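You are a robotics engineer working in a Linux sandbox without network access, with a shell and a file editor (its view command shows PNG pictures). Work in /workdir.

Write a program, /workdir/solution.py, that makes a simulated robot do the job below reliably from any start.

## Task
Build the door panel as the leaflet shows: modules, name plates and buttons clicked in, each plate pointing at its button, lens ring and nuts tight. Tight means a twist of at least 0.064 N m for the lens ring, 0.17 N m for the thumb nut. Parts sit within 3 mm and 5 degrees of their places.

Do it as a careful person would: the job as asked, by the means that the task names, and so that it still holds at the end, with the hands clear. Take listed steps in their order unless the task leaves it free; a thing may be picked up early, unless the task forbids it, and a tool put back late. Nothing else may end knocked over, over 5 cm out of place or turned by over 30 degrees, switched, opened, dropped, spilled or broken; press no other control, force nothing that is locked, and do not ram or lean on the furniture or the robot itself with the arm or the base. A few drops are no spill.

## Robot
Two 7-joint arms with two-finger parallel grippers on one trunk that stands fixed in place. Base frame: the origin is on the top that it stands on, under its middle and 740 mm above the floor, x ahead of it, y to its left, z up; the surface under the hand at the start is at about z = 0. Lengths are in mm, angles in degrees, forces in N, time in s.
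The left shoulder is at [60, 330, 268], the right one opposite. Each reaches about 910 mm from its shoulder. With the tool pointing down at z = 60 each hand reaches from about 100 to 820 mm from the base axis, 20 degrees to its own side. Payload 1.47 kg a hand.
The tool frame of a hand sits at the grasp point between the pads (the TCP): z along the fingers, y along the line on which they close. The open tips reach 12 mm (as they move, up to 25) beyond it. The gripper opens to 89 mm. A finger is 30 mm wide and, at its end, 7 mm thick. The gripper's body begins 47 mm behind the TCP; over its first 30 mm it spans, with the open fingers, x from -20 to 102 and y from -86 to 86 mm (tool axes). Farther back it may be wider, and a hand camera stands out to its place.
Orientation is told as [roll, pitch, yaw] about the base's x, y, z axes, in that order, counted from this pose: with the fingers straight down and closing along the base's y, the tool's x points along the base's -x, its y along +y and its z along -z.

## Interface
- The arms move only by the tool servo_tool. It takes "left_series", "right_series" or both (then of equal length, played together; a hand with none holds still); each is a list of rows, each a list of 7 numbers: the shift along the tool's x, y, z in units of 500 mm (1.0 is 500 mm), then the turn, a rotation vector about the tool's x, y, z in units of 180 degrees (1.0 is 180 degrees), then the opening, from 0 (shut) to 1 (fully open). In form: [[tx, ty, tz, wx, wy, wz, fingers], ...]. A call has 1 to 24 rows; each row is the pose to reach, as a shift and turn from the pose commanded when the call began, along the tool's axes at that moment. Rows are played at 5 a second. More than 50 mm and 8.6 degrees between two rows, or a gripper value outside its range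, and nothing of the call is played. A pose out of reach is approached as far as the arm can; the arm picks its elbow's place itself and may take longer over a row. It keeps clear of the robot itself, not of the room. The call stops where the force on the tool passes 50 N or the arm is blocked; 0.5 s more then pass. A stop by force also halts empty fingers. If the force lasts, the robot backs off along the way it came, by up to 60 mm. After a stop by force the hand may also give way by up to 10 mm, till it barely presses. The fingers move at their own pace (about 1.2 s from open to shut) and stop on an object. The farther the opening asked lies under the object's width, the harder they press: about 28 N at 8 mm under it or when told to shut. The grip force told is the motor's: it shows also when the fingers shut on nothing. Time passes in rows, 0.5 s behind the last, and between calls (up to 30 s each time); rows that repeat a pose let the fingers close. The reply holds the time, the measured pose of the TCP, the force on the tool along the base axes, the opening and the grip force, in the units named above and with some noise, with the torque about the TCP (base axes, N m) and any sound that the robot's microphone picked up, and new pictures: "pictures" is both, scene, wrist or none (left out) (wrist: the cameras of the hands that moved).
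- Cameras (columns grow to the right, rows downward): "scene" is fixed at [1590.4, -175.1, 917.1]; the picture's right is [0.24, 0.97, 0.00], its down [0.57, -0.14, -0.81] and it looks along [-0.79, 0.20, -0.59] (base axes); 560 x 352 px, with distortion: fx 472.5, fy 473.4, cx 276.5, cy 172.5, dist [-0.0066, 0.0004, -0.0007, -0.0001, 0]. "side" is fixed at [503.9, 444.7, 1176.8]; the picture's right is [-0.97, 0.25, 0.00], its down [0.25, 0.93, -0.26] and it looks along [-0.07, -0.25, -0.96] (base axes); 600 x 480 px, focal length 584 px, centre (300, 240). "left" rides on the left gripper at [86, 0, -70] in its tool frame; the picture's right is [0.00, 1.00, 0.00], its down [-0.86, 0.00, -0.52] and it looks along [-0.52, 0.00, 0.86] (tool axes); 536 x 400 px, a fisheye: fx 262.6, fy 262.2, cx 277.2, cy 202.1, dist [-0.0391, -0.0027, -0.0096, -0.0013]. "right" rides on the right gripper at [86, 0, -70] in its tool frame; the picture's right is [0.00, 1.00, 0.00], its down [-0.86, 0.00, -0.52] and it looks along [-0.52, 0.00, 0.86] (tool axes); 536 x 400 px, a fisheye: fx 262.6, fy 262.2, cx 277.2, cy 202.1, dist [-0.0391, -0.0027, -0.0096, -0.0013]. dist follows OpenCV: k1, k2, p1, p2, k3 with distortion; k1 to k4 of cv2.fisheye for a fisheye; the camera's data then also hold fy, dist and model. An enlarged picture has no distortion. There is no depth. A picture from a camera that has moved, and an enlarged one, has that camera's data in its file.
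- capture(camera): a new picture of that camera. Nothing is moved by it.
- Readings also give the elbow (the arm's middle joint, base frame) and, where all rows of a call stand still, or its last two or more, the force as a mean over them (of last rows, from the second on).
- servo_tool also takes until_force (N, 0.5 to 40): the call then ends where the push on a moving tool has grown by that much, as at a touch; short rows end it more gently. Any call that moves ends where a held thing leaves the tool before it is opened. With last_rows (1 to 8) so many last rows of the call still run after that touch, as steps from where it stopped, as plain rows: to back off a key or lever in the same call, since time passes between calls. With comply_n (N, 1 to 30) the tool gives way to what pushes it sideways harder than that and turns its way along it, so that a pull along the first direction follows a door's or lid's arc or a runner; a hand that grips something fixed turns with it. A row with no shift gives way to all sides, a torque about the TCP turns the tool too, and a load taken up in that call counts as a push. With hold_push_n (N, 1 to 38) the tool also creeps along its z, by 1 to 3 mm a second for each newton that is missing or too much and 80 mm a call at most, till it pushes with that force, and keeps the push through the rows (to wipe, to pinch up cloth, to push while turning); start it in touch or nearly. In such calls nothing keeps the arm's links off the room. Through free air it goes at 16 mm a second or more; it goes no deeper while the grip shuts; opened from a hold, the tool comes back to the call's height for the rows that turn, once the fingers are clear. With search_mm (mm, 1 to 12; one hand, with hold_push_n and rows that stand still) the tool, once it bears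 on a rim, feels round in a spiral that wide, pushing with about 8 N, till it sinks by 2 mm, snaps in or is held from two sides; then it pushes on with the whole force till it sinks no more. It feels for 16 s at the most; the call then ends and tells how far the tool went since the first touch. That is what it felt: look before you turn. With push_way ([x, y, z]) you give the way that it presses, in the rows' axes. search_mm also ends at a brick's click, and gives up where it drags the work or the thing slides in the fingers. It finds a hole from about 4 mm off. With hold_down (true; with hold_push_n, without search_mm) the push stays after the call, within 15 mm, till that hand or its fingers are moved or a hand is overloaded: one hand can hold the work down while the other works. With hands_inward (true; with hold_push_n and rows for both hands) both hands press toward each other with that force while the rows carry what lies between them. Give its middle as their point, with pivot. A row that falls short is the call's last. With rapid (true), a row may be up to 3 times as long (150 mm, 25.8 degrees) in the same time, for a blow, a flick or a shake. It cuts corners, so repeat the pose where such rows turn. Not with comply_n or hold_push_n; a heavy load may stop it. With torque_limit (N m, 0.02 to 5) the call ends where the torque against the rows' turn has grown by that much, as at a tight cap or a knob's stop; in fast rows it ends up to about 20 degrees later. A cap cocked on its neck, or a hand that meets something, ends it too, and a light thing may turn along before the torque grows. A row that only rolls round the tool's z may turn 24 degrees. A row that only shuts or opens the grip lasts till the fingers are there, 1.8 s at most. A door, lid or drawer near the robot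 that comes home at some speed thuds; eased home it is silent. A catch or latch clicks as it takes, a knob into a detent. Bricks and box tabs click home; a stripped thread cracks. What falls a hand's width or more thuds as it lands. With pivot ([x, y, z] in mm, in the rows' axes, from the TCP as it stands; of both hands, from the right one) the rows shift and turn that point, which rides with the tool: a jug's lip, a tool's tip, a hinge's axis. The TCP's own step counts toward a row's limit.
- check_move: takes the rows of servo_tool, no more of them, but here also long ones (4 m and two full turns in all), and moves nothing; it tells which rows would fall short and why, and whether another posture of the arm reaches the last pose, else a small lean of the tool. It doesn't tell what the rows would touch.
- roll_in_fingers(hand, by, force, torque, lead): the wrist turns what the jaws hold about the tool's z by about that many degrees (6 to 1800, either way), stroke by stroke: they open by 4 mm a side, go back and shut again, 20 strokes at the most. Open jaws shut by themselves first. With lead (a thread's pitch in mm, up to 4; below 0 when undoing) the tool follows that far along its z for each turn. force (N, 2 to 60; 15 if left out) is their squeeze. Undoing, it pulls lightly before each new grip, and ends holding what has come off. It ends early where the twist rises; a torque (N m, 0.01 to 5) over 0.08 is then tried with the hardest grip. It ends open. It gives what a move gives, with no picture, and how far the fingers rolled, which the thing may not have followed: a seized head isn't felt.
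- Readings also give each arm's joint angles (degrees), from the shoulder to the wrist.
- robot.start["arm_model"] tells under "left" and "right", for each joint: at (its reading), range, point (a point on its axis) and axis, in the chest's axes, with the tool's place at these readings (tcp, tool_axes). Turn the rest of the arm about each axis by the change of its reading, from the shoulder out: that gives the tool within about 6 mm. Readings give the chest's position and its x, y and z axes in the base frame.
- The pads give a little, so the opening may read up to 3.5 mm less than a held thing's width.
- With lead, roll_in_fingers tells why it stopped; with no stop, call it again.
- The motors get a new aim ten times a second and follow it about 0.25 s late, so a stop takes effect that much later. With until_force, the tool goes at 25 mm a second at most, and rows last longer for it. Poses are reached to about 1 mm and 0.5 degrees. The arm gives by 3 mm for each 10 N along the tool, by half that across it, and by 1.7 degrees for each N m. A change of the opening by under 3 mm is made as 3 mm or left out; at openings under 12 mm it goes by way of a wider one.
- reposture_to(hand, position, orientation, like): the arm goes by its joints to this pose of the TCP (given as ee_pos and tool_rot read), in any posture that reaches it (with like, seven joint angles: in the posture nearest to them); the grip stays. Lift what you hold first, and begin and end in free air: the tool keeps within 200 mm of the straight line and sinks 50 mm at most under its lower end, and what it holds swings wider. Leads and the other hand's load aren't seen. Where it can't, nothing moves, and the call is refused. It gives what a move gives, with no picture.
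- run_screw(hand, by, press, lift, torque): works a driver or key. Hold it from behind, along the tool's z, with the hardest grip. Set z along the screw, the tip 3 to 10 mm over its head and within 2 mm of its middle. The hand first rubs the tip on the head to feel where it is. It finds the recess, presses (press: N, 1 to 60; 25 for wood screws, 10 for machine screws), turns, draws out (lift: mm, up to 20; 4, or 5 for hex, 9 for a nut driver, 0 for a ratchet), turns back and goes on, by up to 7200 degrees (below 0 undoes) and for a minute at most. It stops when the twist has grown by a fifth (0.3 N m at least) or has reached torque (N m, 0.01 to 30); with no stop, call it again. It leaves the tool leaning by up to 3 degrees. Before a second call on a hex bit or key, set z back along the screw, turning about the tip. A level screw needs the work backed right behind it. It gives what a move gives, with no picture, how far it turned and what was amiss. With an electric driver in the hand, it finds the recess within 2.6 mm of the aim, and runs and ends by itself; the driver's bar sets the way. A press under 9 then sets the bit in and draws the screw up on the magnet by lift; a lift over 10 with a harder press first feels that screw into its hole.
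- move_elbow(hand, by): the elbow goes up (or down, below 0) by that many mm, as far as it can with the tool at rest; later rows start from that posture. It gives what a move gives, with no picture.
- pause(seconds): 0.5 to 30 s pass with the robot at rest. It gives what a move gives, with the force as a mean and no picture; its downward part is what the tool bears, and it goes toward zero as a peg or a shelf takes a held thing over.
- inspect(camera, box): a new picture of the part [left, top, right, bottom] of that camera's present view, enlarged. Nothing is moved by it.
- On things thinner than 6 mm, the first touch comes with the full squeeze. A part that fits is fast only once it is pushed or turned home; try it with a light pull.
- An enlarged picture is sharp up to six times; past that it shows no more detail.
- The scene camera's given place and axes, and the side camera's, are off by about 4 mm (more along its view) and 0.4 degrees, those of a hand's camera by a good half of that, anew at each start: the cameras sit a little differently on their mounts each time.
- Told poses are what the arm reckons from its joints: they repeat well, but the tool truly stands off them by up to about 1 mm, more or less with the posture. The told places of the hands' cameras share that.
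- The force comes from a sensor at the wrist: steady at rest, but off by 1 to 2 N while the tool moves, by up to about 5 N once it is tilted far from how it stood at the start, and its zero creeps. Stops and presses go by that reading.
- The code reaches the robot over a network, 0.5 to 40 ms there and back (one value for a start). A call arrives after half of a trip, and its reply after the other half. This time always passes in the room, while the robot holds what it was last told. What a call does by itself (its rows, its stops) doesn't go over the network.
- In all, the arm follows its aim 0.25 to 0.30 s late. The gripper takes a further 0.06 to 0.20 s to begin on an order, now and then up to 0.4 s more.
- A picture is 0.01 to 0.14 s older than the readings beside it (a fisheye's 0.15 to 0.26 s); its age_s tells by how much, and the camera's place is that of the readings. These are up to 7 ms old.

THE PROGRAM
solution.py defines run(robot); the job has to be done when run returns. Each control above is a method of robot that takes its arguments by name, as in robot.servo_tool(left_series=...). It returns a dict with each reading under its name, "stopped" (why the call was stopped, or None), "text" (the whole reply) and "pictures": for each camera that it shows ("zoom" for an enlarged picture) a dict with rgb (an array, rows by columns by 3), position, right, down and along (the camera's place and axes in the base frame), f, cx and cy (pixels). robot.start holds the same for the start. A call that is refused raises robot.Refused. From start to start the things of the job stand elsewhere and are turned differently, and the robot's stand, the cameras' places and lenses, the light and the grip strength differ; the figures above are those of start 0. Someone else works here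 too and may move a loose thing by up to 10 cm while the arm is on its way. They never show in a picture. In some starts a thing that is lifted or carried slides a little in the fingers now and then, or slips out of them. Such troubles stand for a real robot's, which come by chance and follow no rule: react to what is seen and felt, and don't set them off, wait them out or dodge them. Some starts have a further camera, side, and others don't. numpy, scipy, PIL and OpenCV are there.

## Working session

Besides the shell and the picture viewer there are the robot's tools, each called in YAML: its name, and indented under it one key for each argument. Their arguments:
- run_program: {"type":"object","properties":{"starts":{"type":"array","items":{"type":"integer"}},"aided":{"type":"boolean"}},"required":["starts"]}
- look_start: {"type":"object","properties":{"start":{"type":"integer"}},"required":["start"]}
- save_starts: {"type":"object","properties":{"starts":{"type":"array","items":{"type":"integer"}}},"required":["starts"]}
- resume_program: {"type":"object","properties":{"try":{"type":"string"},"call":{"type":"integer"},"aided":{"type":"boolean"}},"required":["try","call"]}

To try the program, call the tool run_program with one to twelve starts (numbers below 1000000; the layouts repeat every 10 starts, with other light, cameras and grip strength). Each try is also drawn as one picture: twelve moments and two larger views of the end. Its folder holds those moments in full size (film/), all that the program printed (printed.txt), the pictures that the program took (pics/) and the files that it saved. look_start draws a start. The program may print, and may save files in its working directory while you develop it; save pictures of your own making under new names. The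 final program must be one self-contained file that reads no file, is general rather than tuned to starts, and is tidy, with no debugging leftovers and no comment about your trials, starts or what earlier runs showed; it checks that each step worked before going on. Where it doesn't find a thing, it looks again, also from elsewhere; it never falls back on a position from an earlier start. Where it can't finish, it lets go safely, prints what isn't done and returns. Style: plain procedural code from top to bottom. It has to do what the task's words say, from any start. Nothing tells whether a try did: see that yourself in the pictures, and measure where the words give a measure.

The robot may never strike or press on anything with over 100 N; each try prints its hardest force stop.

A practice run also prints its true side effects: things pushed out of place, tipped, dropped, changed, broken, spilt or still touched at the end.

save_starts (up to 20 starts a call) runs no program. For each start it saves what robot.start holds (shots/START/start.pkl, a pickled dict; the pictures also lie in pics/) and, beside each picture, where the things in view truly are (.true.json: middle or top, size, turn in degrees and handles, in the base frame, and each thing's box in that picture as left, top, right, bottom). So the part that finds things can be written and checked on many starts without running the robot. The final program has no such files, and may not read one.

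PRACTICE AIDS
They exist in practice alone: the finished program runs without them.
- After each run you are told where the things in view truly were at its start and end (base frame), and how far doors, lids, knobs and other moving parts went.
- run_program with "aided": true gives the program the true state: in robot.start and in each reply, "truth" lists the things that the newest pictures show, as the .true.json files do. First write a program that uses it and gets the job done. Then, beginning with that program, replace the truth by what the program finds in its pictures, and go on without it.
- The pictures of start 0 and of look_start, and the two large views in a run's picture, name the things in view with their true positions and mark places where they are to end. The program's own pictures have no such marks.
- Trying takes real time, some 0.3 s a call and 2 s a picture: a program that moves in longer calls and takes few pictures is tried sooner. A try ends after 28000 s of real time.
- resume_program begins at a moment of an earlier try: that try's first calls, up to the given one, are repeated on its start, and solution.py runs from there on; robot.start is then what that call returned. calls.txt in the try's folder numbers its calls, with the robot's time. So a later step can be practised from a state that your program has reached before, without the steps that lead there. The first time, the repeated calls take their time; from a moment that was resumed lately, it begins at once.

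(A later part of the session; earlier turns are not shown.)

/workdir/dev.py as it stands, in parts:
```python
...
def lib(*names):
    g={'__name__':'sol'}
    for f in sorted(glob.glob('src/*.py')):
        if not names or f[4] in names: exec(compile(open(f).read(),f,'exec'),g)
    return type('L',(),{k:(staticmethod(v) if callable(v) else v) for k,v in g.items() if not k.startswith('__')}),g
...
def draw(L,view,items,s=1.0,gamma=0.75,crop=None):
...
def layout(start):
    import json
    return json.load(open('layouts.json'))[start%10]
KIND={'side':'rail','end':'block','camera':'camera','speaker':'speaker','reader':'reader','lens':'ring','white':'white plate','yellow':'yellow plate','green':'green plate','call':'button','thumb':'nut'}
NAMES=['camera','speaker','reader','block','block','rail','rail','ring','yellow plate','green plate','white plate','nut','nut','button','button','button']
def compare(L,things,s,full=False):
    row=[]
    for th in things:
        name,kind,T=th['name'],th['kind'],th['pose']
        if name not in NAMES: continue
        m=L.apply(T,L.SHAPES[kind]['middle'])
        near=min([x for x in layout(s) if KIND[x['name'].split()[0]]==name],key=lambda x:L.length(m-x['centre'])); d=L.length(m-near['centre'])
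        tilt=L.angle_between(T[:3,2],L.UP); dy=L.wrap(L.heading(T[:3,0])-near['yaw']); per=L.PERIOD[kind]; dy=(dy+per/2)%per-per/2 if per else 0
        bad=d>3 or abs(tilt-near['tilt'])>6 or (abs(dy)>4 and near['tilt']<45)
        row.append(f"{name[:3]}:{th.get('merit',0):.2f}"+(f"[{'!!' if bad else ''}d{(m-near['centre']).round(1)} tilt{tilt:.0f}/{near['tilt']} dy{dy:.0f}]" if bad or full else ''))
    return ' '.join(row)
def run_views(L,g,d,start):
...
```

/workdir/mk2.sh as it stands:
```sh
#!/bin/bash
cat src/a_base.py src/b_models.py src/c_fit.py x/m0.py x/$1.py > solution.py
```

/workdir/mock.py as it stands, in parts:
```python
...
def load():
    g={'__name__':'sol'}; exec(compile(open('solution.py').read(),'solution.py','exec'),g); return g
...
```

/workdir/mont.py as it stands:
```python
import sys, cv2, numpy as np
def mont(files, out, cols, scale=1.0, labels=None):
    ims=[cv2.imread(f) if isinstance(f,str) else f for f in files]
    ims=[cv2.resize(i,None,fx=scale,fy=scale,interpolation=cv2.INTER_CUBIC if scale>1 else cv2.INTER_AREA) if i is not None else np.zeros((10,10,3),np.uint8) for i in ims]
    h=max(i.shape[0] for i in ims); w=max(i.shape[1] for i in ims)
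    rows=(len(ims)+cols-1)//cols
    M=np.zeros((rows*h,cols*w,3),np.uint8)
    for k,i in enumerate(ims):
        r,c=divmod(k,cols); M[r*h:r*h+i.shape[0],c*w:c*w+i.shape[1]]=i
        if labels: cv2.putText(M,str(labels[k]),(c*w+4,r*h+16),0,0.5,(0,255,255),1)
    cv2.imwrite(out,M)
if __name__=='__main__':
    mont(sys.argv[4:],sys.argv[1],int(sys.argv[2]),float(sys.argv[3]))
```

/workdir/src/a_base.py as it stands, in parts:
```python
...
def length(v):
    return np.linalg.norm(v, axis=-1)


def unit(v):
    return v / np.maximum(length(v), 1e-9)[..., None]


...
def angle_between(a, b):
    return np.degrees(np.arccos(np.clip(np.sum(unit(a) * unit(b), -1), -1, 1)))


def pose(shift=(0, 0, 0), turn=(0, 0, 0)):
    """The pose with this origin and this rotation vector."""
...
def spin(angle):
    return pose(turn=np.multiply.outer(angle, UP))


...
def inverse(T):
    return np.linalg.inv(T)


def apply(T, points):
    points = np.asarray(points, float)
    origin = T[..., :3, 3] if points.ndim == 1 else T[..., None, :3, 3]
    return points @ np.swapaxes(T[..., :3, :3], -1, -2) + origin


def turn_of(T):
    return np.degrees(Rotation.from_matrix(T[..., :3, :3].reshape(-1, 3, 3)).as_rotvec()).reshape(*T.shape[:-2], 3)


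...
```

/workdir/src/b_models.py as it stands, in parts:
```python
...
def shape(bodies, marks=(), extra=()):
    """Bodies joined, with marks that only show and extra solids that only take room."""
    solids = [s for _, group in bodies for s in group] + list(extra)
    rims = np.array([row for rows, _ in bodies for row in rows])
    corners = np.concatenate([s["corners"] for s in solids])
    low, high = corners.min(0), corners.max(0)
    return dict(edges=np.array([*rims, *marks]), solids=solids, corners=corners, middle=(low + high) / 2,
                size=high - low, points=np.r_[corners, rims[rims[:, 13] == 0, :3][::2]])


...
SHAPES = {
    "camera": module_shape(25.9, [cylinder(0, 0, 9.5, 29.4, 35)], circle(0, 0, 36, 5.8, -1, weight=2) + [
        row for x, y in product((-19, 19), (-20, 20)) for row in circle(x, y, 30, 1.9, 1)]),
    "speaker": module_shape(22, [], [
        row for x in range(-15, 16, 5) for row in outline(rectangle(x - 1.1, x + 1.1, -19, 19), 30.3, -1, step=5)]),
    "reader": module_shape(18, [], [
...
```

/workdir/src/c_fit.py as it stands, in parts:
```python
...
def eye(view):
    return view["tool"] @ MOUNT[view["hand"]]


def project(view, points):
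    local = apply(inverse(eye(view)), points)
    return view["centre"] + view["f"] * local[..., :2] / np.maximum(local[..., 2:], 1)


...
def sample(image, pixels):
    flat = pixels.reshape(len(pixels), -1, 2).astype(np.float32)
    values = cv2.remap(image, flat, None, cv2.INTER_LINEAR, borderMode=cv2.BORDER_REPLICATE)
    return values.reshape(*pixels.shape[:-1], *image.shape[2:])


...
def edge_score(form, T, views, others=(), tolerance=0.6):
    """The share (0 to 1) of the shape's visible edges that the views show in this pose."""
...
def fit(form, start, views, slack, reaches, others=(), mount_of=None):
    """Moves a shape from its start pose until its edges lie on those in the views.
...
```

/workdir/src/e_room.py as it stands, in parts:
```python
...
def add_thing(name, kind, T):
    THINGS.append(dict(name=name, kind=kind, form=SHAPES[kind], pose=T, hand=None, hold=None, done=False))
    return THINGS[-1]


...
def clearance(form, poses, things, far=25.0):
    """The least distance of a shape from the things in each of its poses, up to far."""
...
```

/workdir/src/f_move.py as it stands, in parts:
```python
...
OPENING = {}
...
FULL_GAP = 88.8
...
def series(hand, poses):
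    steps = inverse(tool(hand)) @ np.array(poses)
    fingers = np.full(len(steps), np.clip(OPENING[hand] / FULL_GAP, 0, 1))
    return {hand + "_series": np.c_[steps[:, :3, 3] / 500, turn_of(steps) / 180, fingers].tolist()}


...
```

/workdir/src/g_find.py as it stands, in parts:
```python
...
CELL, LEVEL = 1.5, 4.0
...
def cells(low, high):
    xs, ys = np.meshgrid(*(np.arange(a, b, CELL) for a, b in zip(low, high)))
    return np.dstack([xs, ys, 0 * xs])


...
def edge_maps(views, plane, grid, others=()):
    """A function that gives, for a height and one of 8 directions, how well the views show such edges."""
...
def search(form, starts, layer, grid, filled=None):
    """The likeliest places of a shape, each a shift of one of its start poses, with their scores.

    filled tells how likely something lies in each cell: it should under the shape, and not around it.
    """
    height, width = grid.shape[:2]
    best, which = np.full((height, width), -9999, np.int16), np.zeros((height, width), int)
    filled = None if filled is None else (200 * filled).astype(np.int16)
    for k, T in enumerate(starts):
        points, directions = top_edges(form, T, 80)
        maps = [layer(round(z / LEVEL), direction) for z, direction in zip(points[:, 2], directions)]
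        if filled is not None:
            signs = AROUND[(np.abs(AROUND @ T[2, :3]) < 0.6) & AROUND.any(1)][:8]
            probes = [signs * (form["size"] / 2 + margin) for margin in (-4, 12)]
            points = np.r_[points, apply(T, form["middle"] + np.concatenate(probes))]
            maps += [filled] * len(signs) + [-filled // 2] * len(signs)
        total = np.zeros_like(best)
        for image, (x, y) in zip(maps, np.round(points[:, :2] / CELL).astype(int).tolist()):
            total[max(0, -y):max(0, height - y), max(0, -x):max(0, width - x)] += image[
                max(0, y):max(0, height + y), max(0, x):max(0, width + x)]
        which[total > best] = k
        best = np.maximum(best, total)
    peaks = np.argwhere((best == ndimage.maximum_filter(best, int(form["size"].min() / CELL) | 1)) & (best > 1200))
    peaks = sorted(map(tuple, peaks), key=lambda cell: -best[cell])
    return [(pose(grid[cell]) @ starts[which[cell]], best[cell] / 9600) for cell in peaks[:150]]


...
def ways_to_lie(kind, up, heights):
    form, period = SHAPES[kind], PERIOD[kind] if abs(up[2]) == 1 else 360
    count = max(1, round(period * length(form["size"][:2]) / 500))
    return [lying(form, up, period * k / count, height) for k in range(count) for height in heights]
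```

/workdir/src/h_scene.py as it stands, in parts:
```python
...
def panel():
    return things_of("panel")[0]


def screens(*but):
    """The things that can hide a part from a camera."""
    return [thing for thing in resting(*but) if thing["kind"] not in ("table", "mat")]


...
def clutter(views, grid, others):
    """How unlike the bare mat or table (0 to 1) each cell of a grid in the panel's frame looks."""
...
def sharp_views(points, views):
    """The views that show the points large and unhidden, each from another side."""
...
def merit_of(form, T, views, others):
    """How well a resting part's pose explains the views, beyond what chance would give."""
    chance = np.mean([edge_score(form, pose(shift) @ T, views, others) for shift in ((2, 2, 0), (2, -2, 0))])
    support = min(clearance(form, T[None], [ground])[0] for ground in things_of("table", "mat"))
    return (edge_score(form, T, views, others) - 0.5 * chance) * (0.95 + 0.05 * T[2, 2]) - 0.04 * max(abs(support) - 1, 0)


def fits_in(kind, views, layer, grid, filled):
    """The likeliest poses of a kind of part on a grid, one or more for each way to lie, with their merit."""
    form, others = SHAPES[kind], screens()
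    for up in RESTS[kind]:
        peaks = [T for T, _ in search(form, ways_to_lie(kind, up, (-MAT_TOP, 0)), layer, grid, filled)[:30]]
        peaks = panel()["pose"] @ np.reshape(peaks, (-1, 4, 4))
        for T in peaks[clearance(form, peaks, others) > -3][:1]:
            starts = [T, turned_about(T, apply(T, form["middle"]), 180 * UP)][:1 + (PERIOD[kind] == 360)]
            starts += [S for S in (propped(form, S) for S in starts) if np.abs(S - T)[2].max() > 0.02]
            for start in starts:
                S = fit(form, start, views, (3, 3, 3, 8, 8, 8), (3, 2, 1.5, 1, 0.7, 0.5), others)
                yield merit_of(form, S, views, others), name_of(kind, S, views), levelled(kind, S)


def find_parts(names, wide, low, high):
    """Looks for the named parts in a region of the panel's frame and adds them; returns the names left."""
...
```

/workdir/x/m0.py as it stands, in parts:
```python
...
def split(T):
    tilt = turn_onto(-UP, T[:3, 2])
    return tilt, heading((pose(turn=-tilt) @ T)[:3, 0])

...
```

```bash
cd /workdir && cat > t19.py <<'E'
from dev import *
import sys
np.set_printoptions(suppress=True,linewidth=200)
L,g=lib(); s=int(sys.argv[2]); V,th=run_views(L,g,f'runs/{sys.argv[1]}_start{s}',s)
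print(compare(L,th,s,True).replace('] ',']\n')); print(len(V))
E
python3 t19.py 019 31; cat runs/019_start31/printed.txt; python3 -c "
import json
for x in json.load(open('layouts.json'))[1]: print(x)"
```

```text
rea:0.00[d[-0.4  0.3 -0.3]
tilt0/0 dy0]
spe:0.00[d[-0.7  0.2 -0.3]
tilt0/0 dy-0]
cam:0.00[d[-1.3 -0.2 -0.5]
tilt0/0 dy-0]
rai:0.00[d[-0.3 -0.2  1.3]
tilt1/0 dy-0]
blo:0.00[d[0.1 0.  0. ]
tilt0/0 dy-0]
blo:0.00[d[0.1 0.  0. ]
tilt0/0 dy-0]
rai:0.00[d[ 1.5 -0.   0.1]
tilt0/0 dy0]
but:0.00[d[-0.2  0.1 -0.7]
tilt0/0 dy0]
but:0.00[d[-0.3  0.1 -0.7]
tilt0/0 dy0]
gre:0.00[d[ 0.5 -0.2 -0.5]
tilt0/0 dy0]
yel:0.00[d[-0.2 -0.4 -0.5]
tilt0/0 dy0]
but:0.00[d[-0.1 -0.4 -0.7]
tilt0/0 dy0]
whi:0.00[d[-0.7 -0.5  0. ]
tilt90/90 dy-30]
rin:0.00[d[-0.6 -0.5 -0.5]
tilt0/0 dy0]
nut:0.00[d[-0.1 -1.1  0.4]
tilt90/84 dy0]
nut:0.00[d[-0.1 -1.1  0.4]
tilt90/84 dy0]
52
right [423.99  -0.21   7.98] yaw 135.17 tilt 0.01 [-3.33  2.07 -4.72] [ 0.28  0.32 -0.21]
   refused: left 25 (row 24: joint 7 at its end (1 is at the shoulder); short by 6.0 mm and 59.0 degrees; [-65. -18.  -0. 110.  -0.  88.  -0.] [ -2.  22.  50.  99. -19.  67. -69.] [-40. 547. 211.   1.   0. -83.]
   refused: left 30 (row 21: joint 7 at its end (1 is at the shoulder); short by 7.0 mm and 65.0 degrees; [-65. -18.  -0. 110.  -0.  88.  -0.] [ -3.  23.  51.  99. -20.  67. -69.] [-40. 547. 211.   1.   0. -83.]
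   refused: left 30 (row 21: joint 7 at its end (1 is at the shoulder); short by 7.0 mm and 65.0 degrees; [-65. -18.  -0. 110.  -0.  88.  -0.] [ -3.  23.  51.  99. -20.  67. -69.] [-40. 547. 211.   1.   0. -83.]
   refused: left 31 (row 20: joint 7 at its end (1 is at the shoulder); short by 15.0 mm and 67.0 degrees [-65. -18.  -0. 110.  -0.  88.  -0.] [ -4.  23.  52.  99. -21.  68. -69.] [-40. 547. 211.   1.   0. -83.]
   refused: left 31 (row 20: joint 7 at its end (1 is at the shoulder); short by 15.0 mm and 67.0 degrees [-65. -18.  -0. 110.  -0.  88.  -0.] [ -4.  23.  52.  99. -21.  68. -69.] [-40. 547. 211.   1.   0. -83.]
   refused: left 33 (row 20: joint 7 at its end (1 is at the shoulder); short by 8.0 mm and 76.0 degrees; [-65. -18.  -0. 110.  -0.  88.  -0.] [ -6.  24.  54.  99. -22.  68. -68.] [-40. 547. 211.   1.   0. -83.]
   refused: left 33 (row 20: joint 7 at its end (1 is at the shoulder); short by 8.0 mm and 76.0 degrees; [-65. -18.  -0. 110.  -0.  88.  -0.] [ -6.  24.  54.  99. -22.  68. -68.] [-40. 547. 211.   1.   0. -83.]
   refused: left 25 (row 24: joint 7 at its end (1 is at the shoulder); short by 7.0 mm and 63.0 degrees; [-65. -18.  -0. 110.  -0.  88.  -0.] [  3.  33.  48.  85. -22.  79. -68.] [-39. 566. 209.  -2.   7. -82.]
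   refused: left 30 (row 21: joint 7 at its end (1 is at the shoulder); short by 9.0 mm and 74.0 degrees; [-65. -18.  -0. 110.  -0.  88.  -0.] [  1.  34.  50.  85. -23.  80. -68.] [-39. 566. 209.  -2.   7. -82.]
   refused: left 30 (row 21: joint 7 at its end (1 is at the shoulder); short by 9.0 mm and 72.0 degrees; [-65. -18.  -0. 110.  -0.  88.  -0.] [  2.  34.  50.  85. -23.  79. -68.] [-39. 566. 209.  -2.   7. -82.]
   refused: left 26 (row 23: joint 7 at its end (1 is at the shoulder); short by 6.0 mm and 55.0 degrees; [-65. -18.  -0. 110.  -0.  88.  -0.] [ -7.  10.  49. 113. -10.  53. -78.] [-39. 527. 209.  -0.  -7. -85.]
   refused: left 31 (row 20: joint 7 at its end (1 is at the shoulder); short by 13.0 mm and 60.0 degrees [-65. -18.  -0. 110.  -0.  88.  -0.] [ -8.  10.  49. 113. -10.  53. -78.] [-39. 527. 209.  -0.  -7. -85.]
   refused: left 31 (row 20: joint 7 at its end (1 is at the shoulder); short by 13.0 mm and 60.0 degrees [-65. -18.  -0. 110.  -0.  88.  -0.] [ -8.  10.  49. 113. -10.  53. -78.] [-39. 527. 209.  -0.  -7. -85.]
   refused: left 32 (row 20: joint 7 at its end (1 is at the shoulder); short by 13.0 mm and 60.0 degrees [-65. -18.  -0. 110.  -0.  88.  -0.] [ -8.  11.  50. 113. -10.  53. -77.] [-39. 527. 209.  -0.  -7. -85.]
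   refused: left 32 (row 20: joint 7 at its end (1 is at the shoulder); short by 13.0 mm and 60.0 degrees [-65. -18.  -0. 110.  -0.  88.  -0.] [ -8.  11.  50. 113. -10.  53. -77.] [-39. 527. 209.  -0.  -7. -85.]
   refused: left 34 (row 19: joint 7 at its end (1 is at the shoulder); short by 14.0 mm and 67.0 degrees [-65. -18.  -0. 110.  -0.  88.  -0.] [-10.  11.  52. 113. -11.  53. -77.] [-39. 527. 209.  -0.  -7. -85.]
   refused: left 34 (row 19: joint 7 at its end (1 is at the shoulder); short by 14.0 mm and 67.0 degrees [-65. -18.  -0. 110.  -0.  88.  -0.] [-10.  11.  52. 113. -11.  53. -77.] [-39. 527. 209.  -0.  -7. -85.]
   refused: left 36 (row 19: the arm is stretched; short by 26.0 mm and 250.0 degrees; another posture of [-65. -18.  -0. 110.  -0.  88.  -0.] [-15.  13.  58. 113. -14.  54. -75.] [-39. 527. 209.  -0.  -7. -85.]
   refused: left 36 (row 19: the arm is stretched; short by 26.0 mm and 243.0 degrees; another posture of [-65. -18.  -0. 110.  -0.  88.  -0.] [-15.  13.  58. 113. -14.  54. -75.] [-39. 527. 209.  -0.  -7. -85.]
left [424.57   0.01   7.97] yaw 135.17 tilt 0.04 [ 2.89  2.71 -2.34] [0.04 0.08 0.05]
missing [] views 24 t 225.2 real 318 rea:0.74 spe:0.70 cam:0.67 rai:0.61 blo:0.60 blo:0.60 rai:0.56 but:0.62 but:0.61 gre:0.58 yel:0.54 but:0.53 whi:0.51 rin:0.47 nut:0.34 nut:0.34
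{'name': 'side rail', 'centre': [494.0, 70.0, 23.0], 'size': [254.0, 14.0, 30.0], 'yaw': 135.0, 'tilt': 0, 'foot_top_z': [8.0, 38.0]}
{'name': 'end block', 'centre': [410.0, 304.0, 16.0], 'size': [41.0, 84.0, 20.0], 'yaw': 123.0, 'tilt': 7, 'foot_top_z': [0.0, 31.0]}
{'name': 'side rail', 'centre': [610.0, 71.0, 23.0], 'size': [254.0, 14.0, 30.0], 'yaw': -26.0, 'tilt': 0, 'foot_top_z': [8.0, 38.0]}
{'name': 'end block', 'centre': [291.0, 303.0, 18.0], 'size': [41.0, 84.0, 20.0], 'yaw': 135.0, 'tilt': 0, 'foot_top_z': [8.0, 28.0]}
{'name': 'camera module', 'centre': [580.0, -191.0, 26.0], 'size': [52.0, 54.0, 36.0], 'yaw': 135.0, 'tilt': 0, 'foot_top_z': [8.0, 44.0]}
{'name': 'speaker module', 'centre': [500.0, -300.0, 15.0], 'size': [44.0, 54.0, 30.0], 'yaw': 2.0, 'tilt': 0, 'foot_top_z': [0.0, 30.0]}
{'name': 'reader module', 'centre': [641.0, -120.0, 23.0], 'size': [36.0, 54.0, 30.0], 'yaw': -149.0, 'tilt': 0, 'foot_top_z': [8.0, 38.0]}
{'name': 'lens ring', 'centre': [701.0, -214.0, 14.0], 'size': [29.0, 29.0, 11.0], 'yaw': -59.0, 'tilt': 0, 'foot_top_z': [8.0, 19.0]}
{'name': 'white name plate', 'centre': [65.0, 210.0, 9.0], 'size': [18.0, 30.0, 15.0], 'yaw': 65.0, 'tilt': 90, 'foot_top_z': [0.0, 18.0]}
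{'name': 'call button', 'centre': [290.0, 167.0, 16.0], 'size': [16.0, 16.0, 16.0], 'yaw': 42.0, 'tilt': 0, 'foot_top_z': [8.0, 24.0]}
{'name': 'yellow name plate', 'centre': [237.0, 131.0, 16.0], 'size': [18.0, 30.0, 15.0], 'yaw': 135.0, 'tilt': 0, 'foot_top_z': [8.0, 23.0]}
{'name': 'call button', 'centre': [243.0, 257.0, 16.0], 'size': [16.0, 16.0, 16.0], 'yaw': -54.0, 'tilt': 0, 'foot_top_z': [8.0, 24.0]}
{'name': 'green name plate', 'centre': [194.0, 173.0, 16.0], 'size': [18.0, 30.0, 15.0], 'yaw': 135.0, 'tilt': 0, 'foot_top_z': [8.0, 23.0]}
{'name': 'call button', 'centre': [151.0, 269.0, 16.0], 'size': [16.0, 16.0, 16.0], 'yaw': -112.0, 'tilt': 0, 'foot_top_z': [8.0, 24.0]}
{'name': 'thumb nut', 'centre': [228.0, 313.0, 16.0], 'size': [23.0, 23.0, 16.0], 'yaw': -117.0, 'tilt': 0, 'foot_top_z': [8.0, 24.0]}
{'name': 'thumb nut', 'centre': [258.0, 415.0, 11.0], 'size': [23.0, 23.0, 16.0], 'yaw': -141.0, 'tilt': 84, 'foot_top_z': [-5.0, 27.0]}
```

```bash
cd /workdir && python3 - <<'E'
import re
p='src/b_models.py'; s=open(p).read()
s=s.replace("""size=high - low, points=np.r_[corners, rims[rims[:, 13] == 0, :3][::2]])""","""size=high - low, points=np.r_[corners, cores, rims[rims[:, 13] == 0, :3][::2]])""")
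s=s.replace("""    low, high = corners.min(0), corners.max(0)
    return dict(edges""","""    low, high, cores = corners.min(0), corners.max(0), [s["corners"].mean(0) for s in solids]
    return dict(edges""")
open(p,'w').write(s)
p='src/f_move.py'; s=open(p).read()
s=s.replace("""    fingers = np.full(len(steps), np.clip(OPENING[hand] / FULL_GAP, 0, 1))
    return {hand + "_series": np.c_[steps[:, :3, 3] / 500, turn_of(steps) / 180, fingers].tolist()}""","""    turns, fingers = turn_of(steps), np.full(len(steps), np.clip(OPENING[hand] / FULL_GAP, 0, 1))
    for before, turn in zip(turns, turns[1:]):
        if length(turn - before) > 180:
            turn -= 360 * unit(turn)
    return {hand + "_series": np.c_[steps[:, :3, 3] / 500, turns / 180, fingers].tolist()}""")
open(p,'w').write(s)
E
cat > t20.py <<'E'
# offline find_parts on recorded views: python3 t20.py RUN START
from dev import *
import sys,time
np.set_printoptions(suppress=True,linewidth=200)
def offline(L,g,run,s,verbose=False):
    V,th=run_views(L,g,glob.glob(f'runs/{run}_start{s}')[0],s)
    for t in th:
        if t['kind'] in('leaflet','panel','mat'): L.add_thing(t['name'],t['kind'],t['pose'])
    wide=[v for v in V if 'study' not in v['tag']]; close=[v for v in V if 'study' in v['tag']]
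    def study(spots,views):
        if not views: views+=close
    g['study']=study
    t0=time.time(); left=L.find_parts(NAMES,wide,(-590,-245),(590,300))
    print(s,'left',left,'views',len(V),'cpu',round(time.time()-t0)); print('  ',compare(L,L.THINGS,s,verbose))
    return V
if __name__=='__main__':
    for s in sys.argv[2:]:
        L,g=lib(); offline(L,g,sys.argv[1],int(s))
E
python3 t20.py 019 31
```

```text
31 left ['nut'] views 52 cpu 98
   rea:0.74 spe:0.70 cam:0.67 rai:0.61 blo:0.60 blo:0.60 rai:0.56 but:0.62 gre:0.58 yel:0.54 but:0.53 whi:0.51 but:0.48 rin:0.47 nut:0.34
```

```bash
cd /workdir && python3 - <<'E'
import re
s=open('dev.py').read()
s=s.replace("    row=[]\n","    row=[]; used=[]\n")
s=s.replace("""        row.append(f"{name[:3]}""","""        if near['centre'] in used: row.append('DUP')
        used.append(near['centre'])
        row.append(f"{name[:3]}""")
open('dev.py','w').write(s)
E
cat > t21.py <<'E'
# list options per blob
from t20 import *
L,g=lib(); s=int(sys.argv[2])
_f=g['fits_in']; OPT=[]
def fits_in(kind,views,layer,grid,filled):
    t0=time.time(); out=list(_f(kind,views,layer,grid,filled)); OPT.append((kind,grid.mean((0,1)).round(),out,time.time()-t0,len(views))); return out
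g['fits_in']=fits_in
offline(L,g,sys.argv[1],s,False)
P=L.panel()['pose']; last=None
for kind,c,out,dt,n in OPT:
    if last is None or (c!=last).any():
        w=L.apply(P,c); near=min(layout(s),key=lambda x:L.length((w-x['centre'])[:2])); print('\n',w[:2].round(),n,near['name'][:8],round(L.length((w-near['centre'])[:2])),near['tilt'],end=': ')
    last=c; out=sorted(out,key=lambda o:-o[0])[:2]
    print(kind[:3],','.join(f"{m:.2f}/{L.angle_between(T[:3,2],L.UP):.0f}" for m,_,T in out),end=' ')
print('\ncpu by kind',{k:round(sum(o[3] for o in OPT if o[0]==k)) for k in {o[0] for o in OPT}})
E
python3 t21.py 019 31
```

```text
31 left ['nut'] views 52 cpu 88
   rea:0.74 spe:0.70 cam:0.67 rai:0.61 blo:0.60 blo:0.60 rai:0.56 but:0.62 gre:0.58 yel:0.54 but:0.53 whi:0.51 but:0.48 rin:0.47 nut:0.34

 [ 702. -214.] 2 lens rin 1 0: cam 0.09/180,0.08/180 rea 0.09/90,0.08/90 spe 0.05/90,0.05/90 
 [ 793. -121.] 2 lens rin 131 0: blo 0.13/90,0.11/90 cam 0.15/89,0.13/91 rea 0.17/180,0.15/90 spe 0.18/180,0.14/90 
 [ 503. -307.] 2 speaker  8 0: blo 0.19/90,0.19/90 cam 0.21/0,0.21/0 rea 0.46/180,0.46/180 spe 0.70/0,0.70/0 
 [ 581. -193.] 2 camera m 2 0: blo 0.10/90,0.10/90 cam 0.67/0,0.66/0 rea 0.28/180,0.28/180 spe 0.29/180,0.29/180 
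 [ 647. -120.] 2 reader m 6 0: blo 0.17/90,0.17/90 cam 0.34/179,0.21/177 rea 0.74/0,0.74/0 spe 0.36/180,0.36/180 
 [616.  73.] 2 side rai 6 0: blo 0.27/91,0.21/88 cam 0.23/90,0.20/90 rai 0.61/1,0.46/3 rea 0.22/90,0.22/90 spe 0.16/180,0.11/0 
 [496.  70.] 2 side rai 2 0: blo 0.12/0,0.12/90 cam 0.16/94,0.16/94 rai 0.56/0,0.56/0 rea 0.12/90,0.11/90 spe 0.13/86,0.13/86 
 [235. 132.] 2 yellow n 2 0: blo 0.08/90,0.08/90 cam 0.07/180,0.06/90 rea 0.08/180,0.08/180 spe 0.08/180,0.08/0 
 [407. 305.] 2 end bloc 4 7: blo 0.60/7,0.60/7 cam 0.12/97,0.08/90 rea 0.05/94,0.02/91 spe 0.07/172,0.05/93 
 [194. 173.] 2 green na 1 0: cam 0.07/90,0.07/93 rea 0.08/90,0.05/0 spe 0.09/90,0.09/90 
 [267. 312.] 2 end bloc 26 0: blo 0.60/0,0.60/0 cam 0.08/94,0.08/180 rea 0.19/175,0.17/180 spe 0.18/180,0.17/180 
 [ 63. 212.] 2 white na 3 90: cam 0.06/179,0.04/176 rea 0.08/177,0.07/178 spe 0.04/90,0.02/3 
 [ 702. -214.] 2 lens rin 1 0: but 0.22/177,0.21/180 nut 0.17/180,0.15/0 pla 0.14/0,0.14/180 rin 0.47/0,0.19/1 
 [ 793. -121.] 2 lens rin 131 0: but 0.24/90,0.18/89 nut 0.12/90,0.09/89 pla 0.29/180,0.27/180 rin 0.14/90,0.14/90 
 [ 606. -214.] 3 camera m 35 0: but 0.05/0,0.04/180 nut 0.02/90,-0.08/90 pla 0.18/90,0.18/90 rin 0.04/90,0.04/90 
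 [290. 168.] 2 call but 1 0: but 0.53/0,0.53/0 nut 0.17/180,0.17/180 pla 0.11/90,0.10/90 rin 0.09/0,0.09/90 
 [235. 132.] 2 yellow n 2 0: but 0.23/90,0.22/90 nut 0.14/0,0.11/180 pla 0.54/0,0.53/0 rin 0.15/90,0.15/90 
 [194. 173.] 2 green na 1 0: but 0.22/90,0.19/90 nut 0.19/0,0.18/0 pla 0.58/0,0.58/0 rin 0.14/90,0.14/90 
 [243. 260.] 2 call but 3 0: but 0.48/0,0.47/0 nut 0.19/0,0.11/90 pla 0.11/0,0.10/0 rin 0.09/1,0.08/0 
 [229. 316.] 2 thumb nu 3 0: but 0.21/180,0.21/180 nut 0.21/180,0.20/180 pla 0.15/90,0.14/90 rin 0.21/0,0.20/0 
 [147. 274.] 2 call but 6 0: but 0.62/0,0.61/0 nut 0.20/180,0.20/180 pla 0.13/0,0.13/0 rin 0.09/0,0.08/1 
 [ 63. 212.] 2 white na 3 90: but 0.23/90,0.19/0 nut 0.19/90,0.18/90 pla 0.51/90,0.50/90 rin 0.17/90,0.16/90 
 [255. 420.] 2 thumb nu 5 84: but 0.18/90,0.17/90 nut 0.34/90,0.34/90 pla 0.18/177,0.17/92 rin 0.16/1,0.08/90 
 [ 702. -214.] 2 lens rin 1 0: but 0.22/177,0.21/180 nut 0.17/180,0.15/0 rin 0.47/0,0.19/1 
 [ 793. -121.] 2 lens rin 131 0: but 0.24/90,0.18/89 nut 0.12/90,0.09/89 rin 0.14/90,0.14/90 
 [ 606. -214.] 3 camera m 35 0: but 0.05/0,0.04/180 nut 0.02/90,-0.08/90 rin 0.04/90,0.04/90 
 [243. 260.] 2 call but 3 0: but 0.48/0,0.47/0 nut 0.19/0,0.11/90 rin 0.09/1,0.08/0 
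 [229. 316.] 2 thumb nu 3 0: but 0.21/180,0.21/180 nut 0.21/180,0.20/180 rin 0.21/0,0.20/0 
 [255. 420.] 2 thumb nu 5 84: but 0.18/90,0.17/90 nut 0.34/90,0.34/90 rin 0.16/1,0.08/90 
 [ 793. -121.] 2 lens rin 131 0: nut 0.12/90,0.09/89 
 [ 606. -214.] 3 camera m 35 0: nut 0.02/90,-0.08/90 
 [229. 316.] 2 thumb nu 3 0: nut 0.21/180,0.20/180 
 [255. 420.] 2 thumb nu 5 84: nut 0.34/90,0.34/90 
cpu by kind {'nut': 8, 'plate': 14, 'block': 18, 'rail': 4, 'button': 6, 'speaker': 8, 'ring': 5, 'reader': 8, 'camera': 10}
```

```bash
cd /workdir && cat > t22.py <<'E'
# show truth overlay of a kind in close views
from dev import *
import sys
L,g=lib(); s=int(sys.argv[2]); V,th=run_views(L,g,glob.glob(f'runs/{sys.argv[1]}_start{s}')[0],s)
ims=[]
for x in layout(s):
    name=KIND[x['name'].split()[0]]
    if sys.argv[3] not in name: continue
    kind=name.split()[-1]; form=L.SHAPES[kind]; c=np.array(x['centre'])
    T=L.pose(c)@L.spin(x['yaw'])@L.pose(-form['middle'])
    for v in L.sharp_views(c+3*L.AROUND,[v for v in V if 'study' in v['tag']])[:3]:
        S=L.fit(form,T,[v],(2,2,.3,.3,.3,3),(2,1,.7,.5))
        u=L.project(v,c[None])[0]; k=v['f']/L.length(L.eye(v)[:3,3]-c); z=8/k
        ims.append(cv2.getRectSubPix(cv2.resize((255*(v['rgb'][:,:,::-1]/255.)**.75).astype(np.uint8),None,fx=z,fy=z,interpolation=cv2.INTER_CUBIC),(300,300),tuple(map(float,u*z))))
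        ims.append(draw(L,v,[(form,S)],z,crop=300)); print(name,c,round(k,1),round(L.edge_score(form,S,[v]),2))
while len(ims)%4: ims.append(0*ims[0])
cv2.imwrite('v/a.png',np.vstack([np.hstack(ims[i:i+4]) for i in range(0,len(ims),4)]))
E
python3 t22.py 019 31 nut
```

```text
nut [228. 313.  16.] 4.6 0.59
nut [228. 313.  16.] 4.9 0.62
nut [228. 313.  16.] 2.8 0.49
nut [258. 415.  11.] 4.8 0.34
nut [258. 415.  11.] 4.5 0.19
```

View /workdir/v/a.png

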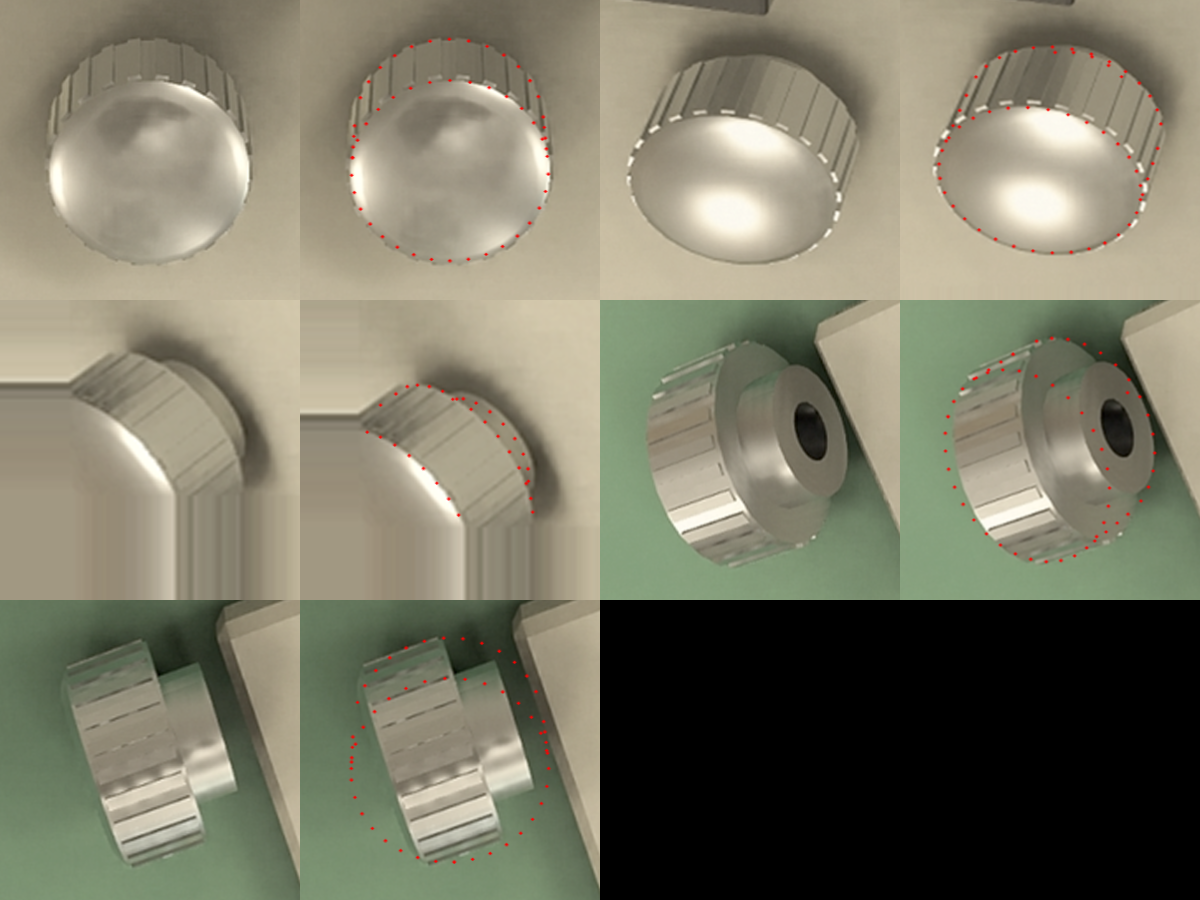

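```bash
cd /workdir && cat > t23.py <<'E'
from dev import *
import sys
np.set_printoptions(suppress=True,linewidth=200)
L,g=lib(); s=31; V,th=run_views(L,g,'runs/019_start31',s)
for t in th:
    if t['kind'] in('leaflet','panel','mat'): L.add_thing(t['name'],t['kind'],t['pose'])
wide=[v for v in V if 'study' not in v['tag']]; close=[v for v in V if 'study' in v['tag']]
c=np.array([228,313,16.]); P=L.panel()['pose']; cp=L.apply(L.inverse(P),c)
sharp=L.sharp_views(c+8*L.AROUND,close)[:3]; print(len(sharp))
window=L.cells(cp[:2]-32,cp[:2]+32); filled=L.clutter(wide,L.cells((-590,-245),(590,300)),L.screens()); 
inside=L.sample(filled.astype(np.float32),(window-(-590,-245,0))[...,:2]/L.CELL)
layer=L.edge_maps(sharp,P,window,L.screens()); form=L.SHAPES['nut']
for up in (L.UP,-L.UP):
  for T,sc in L.search(form,L.ways_to_lie('nut',up,(-8,0)),layer,window,inside)[:3]:
    T=P@T; S=L.fit(form,T,sharp,(3,3,3,8,8,8),(3,2,1.5,1,.7,.5),L.screens()); S2=L.fit(form,T,sharp,(3,3,.5,1,1,8),(3,2,1.5,1,.7,.5),L.screens())
    print(round(sc,2),(L.apply(T,form['middle'])-c).round(1),(L.apply(S,form['middle'])-c).round(1),L.angle_between(S[:3,2],L.UP).round(),L.edge_score(form,S,sharp).round(2),L.merit_of(form,S,sharp,[]).round(2),'| tight',(L.apply(S2,form['middle'])-c).round(1),L.edge_score(form,S2,sharp).round(2),L.merit_of(form,S2,sharp,[]).round(2))
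E
python3 t23.py
```

```text
2
0.36 [ 1.7  7.4 -0.2] [ 1.8  7.6 -0.2] 0.0 0.13 0.08 | tight [ 1.9  7.6 -0.2] 0.12 0.08
0.17 [30.4  4.3 -0.2] [30.4  4.  -0.3] 0.0 0.08 0.06 | tight [30.5  4.  -0.2] 0.08 0.06
0.14 [-21.6   3.1  -0.2] [-22.2   4.    0.5] 1.0 0.11 0.07 | tight [-22.9   3.9  -0.2] 0.1 0.06
0.32 [-2.5  1.1 -0.2] [-1.1  1.6  1.3] 179.0 0.35 0.21 | tight [-2.1  1.6 -0.2] 0.28 0.15
0.18 [ 10.3 -15.9  -0.2] [  9.9 -16.   -0.6] 179.0 0.14 0.07 | tight [  9.9 -16.1  -0.2] 0.14 0.08
0.16 [30.4 -4.2 -8.2] [30.4 -3.9 -7.9] 180.0 0.04 -0.02 | tight [30.3 -3.9 -8.2] 0.03 -0.02
```

```bash
cd /workdir && python3 - <<'E'
p='src/g_find.py'; s=open(p).read()
s=s.replace("""ndimage.maximum_filter(best, int(form["size"].min() / CELL) | 1)""","""ndimage.maximum_filter(best, int(form["size"].min() / CELL / 4) | 3)""")
open(p,'w').write(s)
p='src/h_scene.py'; s=open(p).read()
s=s.replace("""        for T in peaks[clearance(form, peaks, others) > -3][:1]:
""","""        peaks = peaks[clearance(form, peaks, others) > -3][:6]
        for T in sorted(peaks, key=lambda T: -edge_score(form, T, views, tolerance=1.5))[:1]:
""")
open(p,'w').write(s)
E
python3 t21.py 019 31 | cut -c1-150; cat t15.py | head -30
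```

```text
31 left [] views 52 cpu 120
   rea:0.74 spe:0.70 cam:0.67 rai:0.61 blo:0.60 blo:0.60 rai:0.56 but:0.62 gre:0.58 yel:0.54 but:0.53 nut:0.51 but:0.48 rin:0.47 whi:0.37 nut:0.34

 [ 702. -214.] 2 lens rin 1 0: cam 0.07/180,0.07/180 rea 0.09/90,0.08/90 spe 0.05/90,0.05/90 
 [ 793. -121.] 2 lens rin 131 0: blo 0.14/90,0.14/90 cam 0.15/89,0.14/89 rea 0.15/90,0.14/90 spe 0.14/90,0.14/90 
 [ 503. -307.] 2 speaker  8 0: blo 0.22/90,0.22/90 cam 0.24/90,0.23/90 rea 0.46/180,0.46/180 spe 0.70/0,0.70/0 
 [ 581. -193.] 2 camera m 2 0: blo 0.17/90,0.17/90 cam 0.67/0,0.66/0 rea 0.33/180,0.33/180 spe 0.29/180,0.29/180 
 [ 647. -120.] 2 reader m 6 0: blo 0.22/90,0.22/90 cam 0.32/179,0.26/178 rea 0.74/0,0.74/0 spe 0.43/180,0.43/180 
 [616.  73.] 2 side rai 6 0: blo 0.27/91,0.25/2 cam 0.23/90,0.22/178 rai 0.61/1,0.46/3 rea 0.24/90,0.24/90 spe 0.19/90,0.19/90 
 [496.  70.] 2 side rai 2 0: blo 0.13/90,0.12/90 cam 0.15/93,0.15/94 rai 0.56/0,0.56/0 rea 0.12/90,0.12/90 spe 0.15/90,0.14/180 
 [235. 132.] 2 yellow n 2 0: blo 0.16/85,0.16/85 cam 0.10/180,0.10/180 rea 0.07/90,0.07/90 spe 0.20/90,0.20/90 
 [407. 305.] 2 end bloc 4 7: blo 0.60/7,0.60/7 cam 0.11/180,0.09/0 rea 0.13/90,0.12/180 spe 0.12/180,0.12/180 
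 [194. 173.] 2 green na 1 0: cam 0.06/90,0.05/0 rea 0.08/91,0.05/91 spe 0.06/180,0.04/90 
 [267. 312.] 2 end bloc 26 0: blo 0.60/0,0.60/0 cam 0.13/94,0.12/179 rea 0.19/175,0.17/180 spe 0.18/180,0.17/180 
 [ 63. 212.] 2 white na 3 90: cam 0.09/177,0.05/173 rea 0.08/177,0.07/178 spe 0.07/178,0.05/90 
 [ 702. -214.] 2 lens rin 1 0: but 0.24/180,0.20/178 nut 0.17/180,0.15/0 pla 0.16/90,0.16/90 rin 0.47/0,0.19/1 
 [ 793. -121.] 2 lens rin 131 0: but 0.24/90,0.19/179 nut 0.12/90,0.11/0 pla 0.25/180,0.24/180 rin 0.19/90,0.11/0 
 [ 606. -214.] 3 camera m 35 0: but 0.06/90,0.06/90 nut 0.04/90,-0.05/90 pla 0.10/90,0.07/90 rin 0.09/90,-0.04/89 
 [290. 168.] 2 call but 1 0: but 0.53/0,0.53/0 nut 0.17/180,0.17/180 pla 0.14/0,0.14/0 rin 0.07/90,0.06/0 
 [235. 132.] 2 yellow n 2 0: but 0.23/90,0.22/90 nut 0.20/0,0.19/0 pla 0.54/0,0.53/0 rin 0.15/90,0.15/90 
 [194. 173.] 2 green na 1 0: but 0.22/90,0.19/90 nut 0.19/0,0.18/0 pla 0.58/0,0.58/0 rin 0.14/90,0.14/90 
 [243. 260.] 2 call but 3 0: but 0.48/0,0.47/0 nut 0.16/0,0.15/0 pla 0.14/90,0.13/0 rin 0.09/90,0.09/1 
 [229. 316.] 2 thumb nu 3 0: but 0.21/180,0.21/180 nut 0.51/0,0.51/0 pla 0.17/0,0.17/0 rin 0.17/0,0.17/0 
 [147. 274.] 2 call but 6 0: but 0.62/0,0.61/0 nut 0.20/180,0.20/180 pla 0.13/90,0.13/0 rin 0.09/90,0.04/7 
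 [ 63. 212.] 2 white na 3 90: but 0.23/90,0.19/0 nut 0.20/90,0.19/90 pla 0.37/90,0.37/90 rin 0.17/90,0.16/90 
 [255. 420.] 2 thumb nu 5 84: but 0.18/90,0.17/90 nut 0.34/90,0.34/90 pla 0.22/89,0.22/2 rin 0.16/1,0.10/91 
 [ 702. -214.] 2 lens rin 1 0: but 0.24/180,0.20/178 nut 0.17/180,0.15/0 pla 0.16/90,0.16/90 rin 0.47/0,0.19/1 
 [ 793. -121.] 2 lens rin 131 0: but 0.24/90,0.19/179 nut 0.12/90,0.12/180 pla 0.25/180,0.24/180 rin 0.19/90,0.11/0 
 [ 606. -214.] 3 camera m 35 0: but 0.06/90,0.06/90 nut 0.04/90,-0.05/90 pla 0.10/90,0.07/90 rin 0.09/90,-0.04/89 
 [243. 260.] 2 call but 3 0: but 0.48/0,0.47/0 nut 0.16/0,0.15/0 pla 0.14/90,0.13/0 rin 0.24/90,0.24/90 
 [ 63. 212.] 2 white na 3 90: but 0.23/90,0.19/0 nut 0.20/90,0.19/90 pla 0.37/90,0.37/90 rin 0.17/90,0.16/90 
 [255. 420.] 2 thumb nu 5 84: but 0.18/90,0.17/90 nut 0.34/90,0.34/90 pla 0.22/89,0.22/2 rin 0.16/1,0.10/91 
 [ 793. -121.] 2 lens rin 131 0: nut 0.12/90,0.11/0 pla 0.25/180,0.24/180 
 [ 606. -214.] 3 camera m 35 0: nut 0.04/90,-0.05/90 pla 0.10/90,0.07/90 
 [ 63. 212.] 2 white na 3 90: nut 0.20/90,0.19/90 pla 0.37/90,0.37/90 
 [255. 420.] 2 thumb nu 5 84: nut 0.34/90,0.34/90 pla 0.22/89,0.22/2 
cpu by kind {'block': 21, 'rail': 3, 'reader': 10, 'nut': 9, 'camera': 10, 'speaker': 10, 'button': 7, 'plate': 35, 'ring': 4}
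import sys,time
from dev import *
L,g=lib(); R=pickle.load(open('scene0.pkl','rb')); OUT={}
KIND={'side':'rail','end':'block','camera':'camera','speaker':'speaker','reader':'reader','lens':'ring','white':'white plate','yellow':'yellow plate','green':'green plate','call':'button','thumb':'nut'}
NAMES=['camera','speaker','reader','block','block','rail','rail','ring','yellow plate','green plate','white plate','nut','nut','button','button','button']
for s in map(int,sys.argv[1:]):
    V=pic_views(L,g,s); T,P=R[s]; lf=L.add_thing('leaflet','leaflet',T); t=time.time()
    P=L.find_panel(V); ST=L.SHAPES['station']; sc=L.edge_score(ST,P,V,[lf],2.5)
    for h in L.HANDS: Q=L.fit(ST,P,[v for v in V if v['hand']==h],(3,3,.1,.05,.05,1),(4,3,2,1.5,1,1),[lf],h)
    P=L.fit(ST,P,V,(3,3,.1,.05,.05,1),(2,1.5,1,1),[lf])
    for h in L.HANDS: Q=L.fit(ST,P,[v for v in V if v['hand']==h],(.1,.1,.1,.05,.05,.05),(2,1.5,1,1),[lf],h)
    pn=L.add_thing('panel','panel',P); L.add_thing('mat','mat',P); print('==',s,show(L,P),round(sc,2),round(time.time()-t,1))
    grid=L.cells((-590,-245),(590,330)); oth=L.screens()
    layer=L.edge_maps(V,P,grid,oth); filled=L.clutter(V,grid,oth); tr=layout(s); S={}; row=[]
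    for name in NAMES:
        kind=name.split()[-1]
        if kind not in S: S[kind]=L.sightings(kind,layer,grid,filled)
        e,T=L.best_pose(name,S[kind],V,L.screens(),4)
        if T is None: row.append(name+':NONE'); continue
        th=L.add_thing(name,kind,T); m=L.centre(th)
        near=min([x for x in tr if KIND[x['name'].split()[0]]==name],key=lambda x:L.length(m-x['centre'])); d=L.length(m-near['centre'])
        tilt=L.angle_between(T[:3,2],L.UP); dy=L.wrap(L.heading(T[:3,0])-near['yaw']); per=L.PERIOD[kind]; dy=(dy+per/2)%per-per/2 if per else 0
        bad=d>5 or abs(tilt-near['tilt'])>10 or (abs(dy)>8 and near['tilt']<45)
        row.append(f"{name[:3]}:{e:.2f}"+(f"[!!d{d:.0f} tilt{tilt:.0f}/{near['tilt']} dy{dy:.0f}]" if bad else ''))
    print(' '.join(row),round(time.time()-t))
    pickle.dump(([(x['name'],x['kind'],x['pose']) for x in L.THINGS],dict(L.MOUNT)),open(f'cand{s}.pkl','wb'))
```

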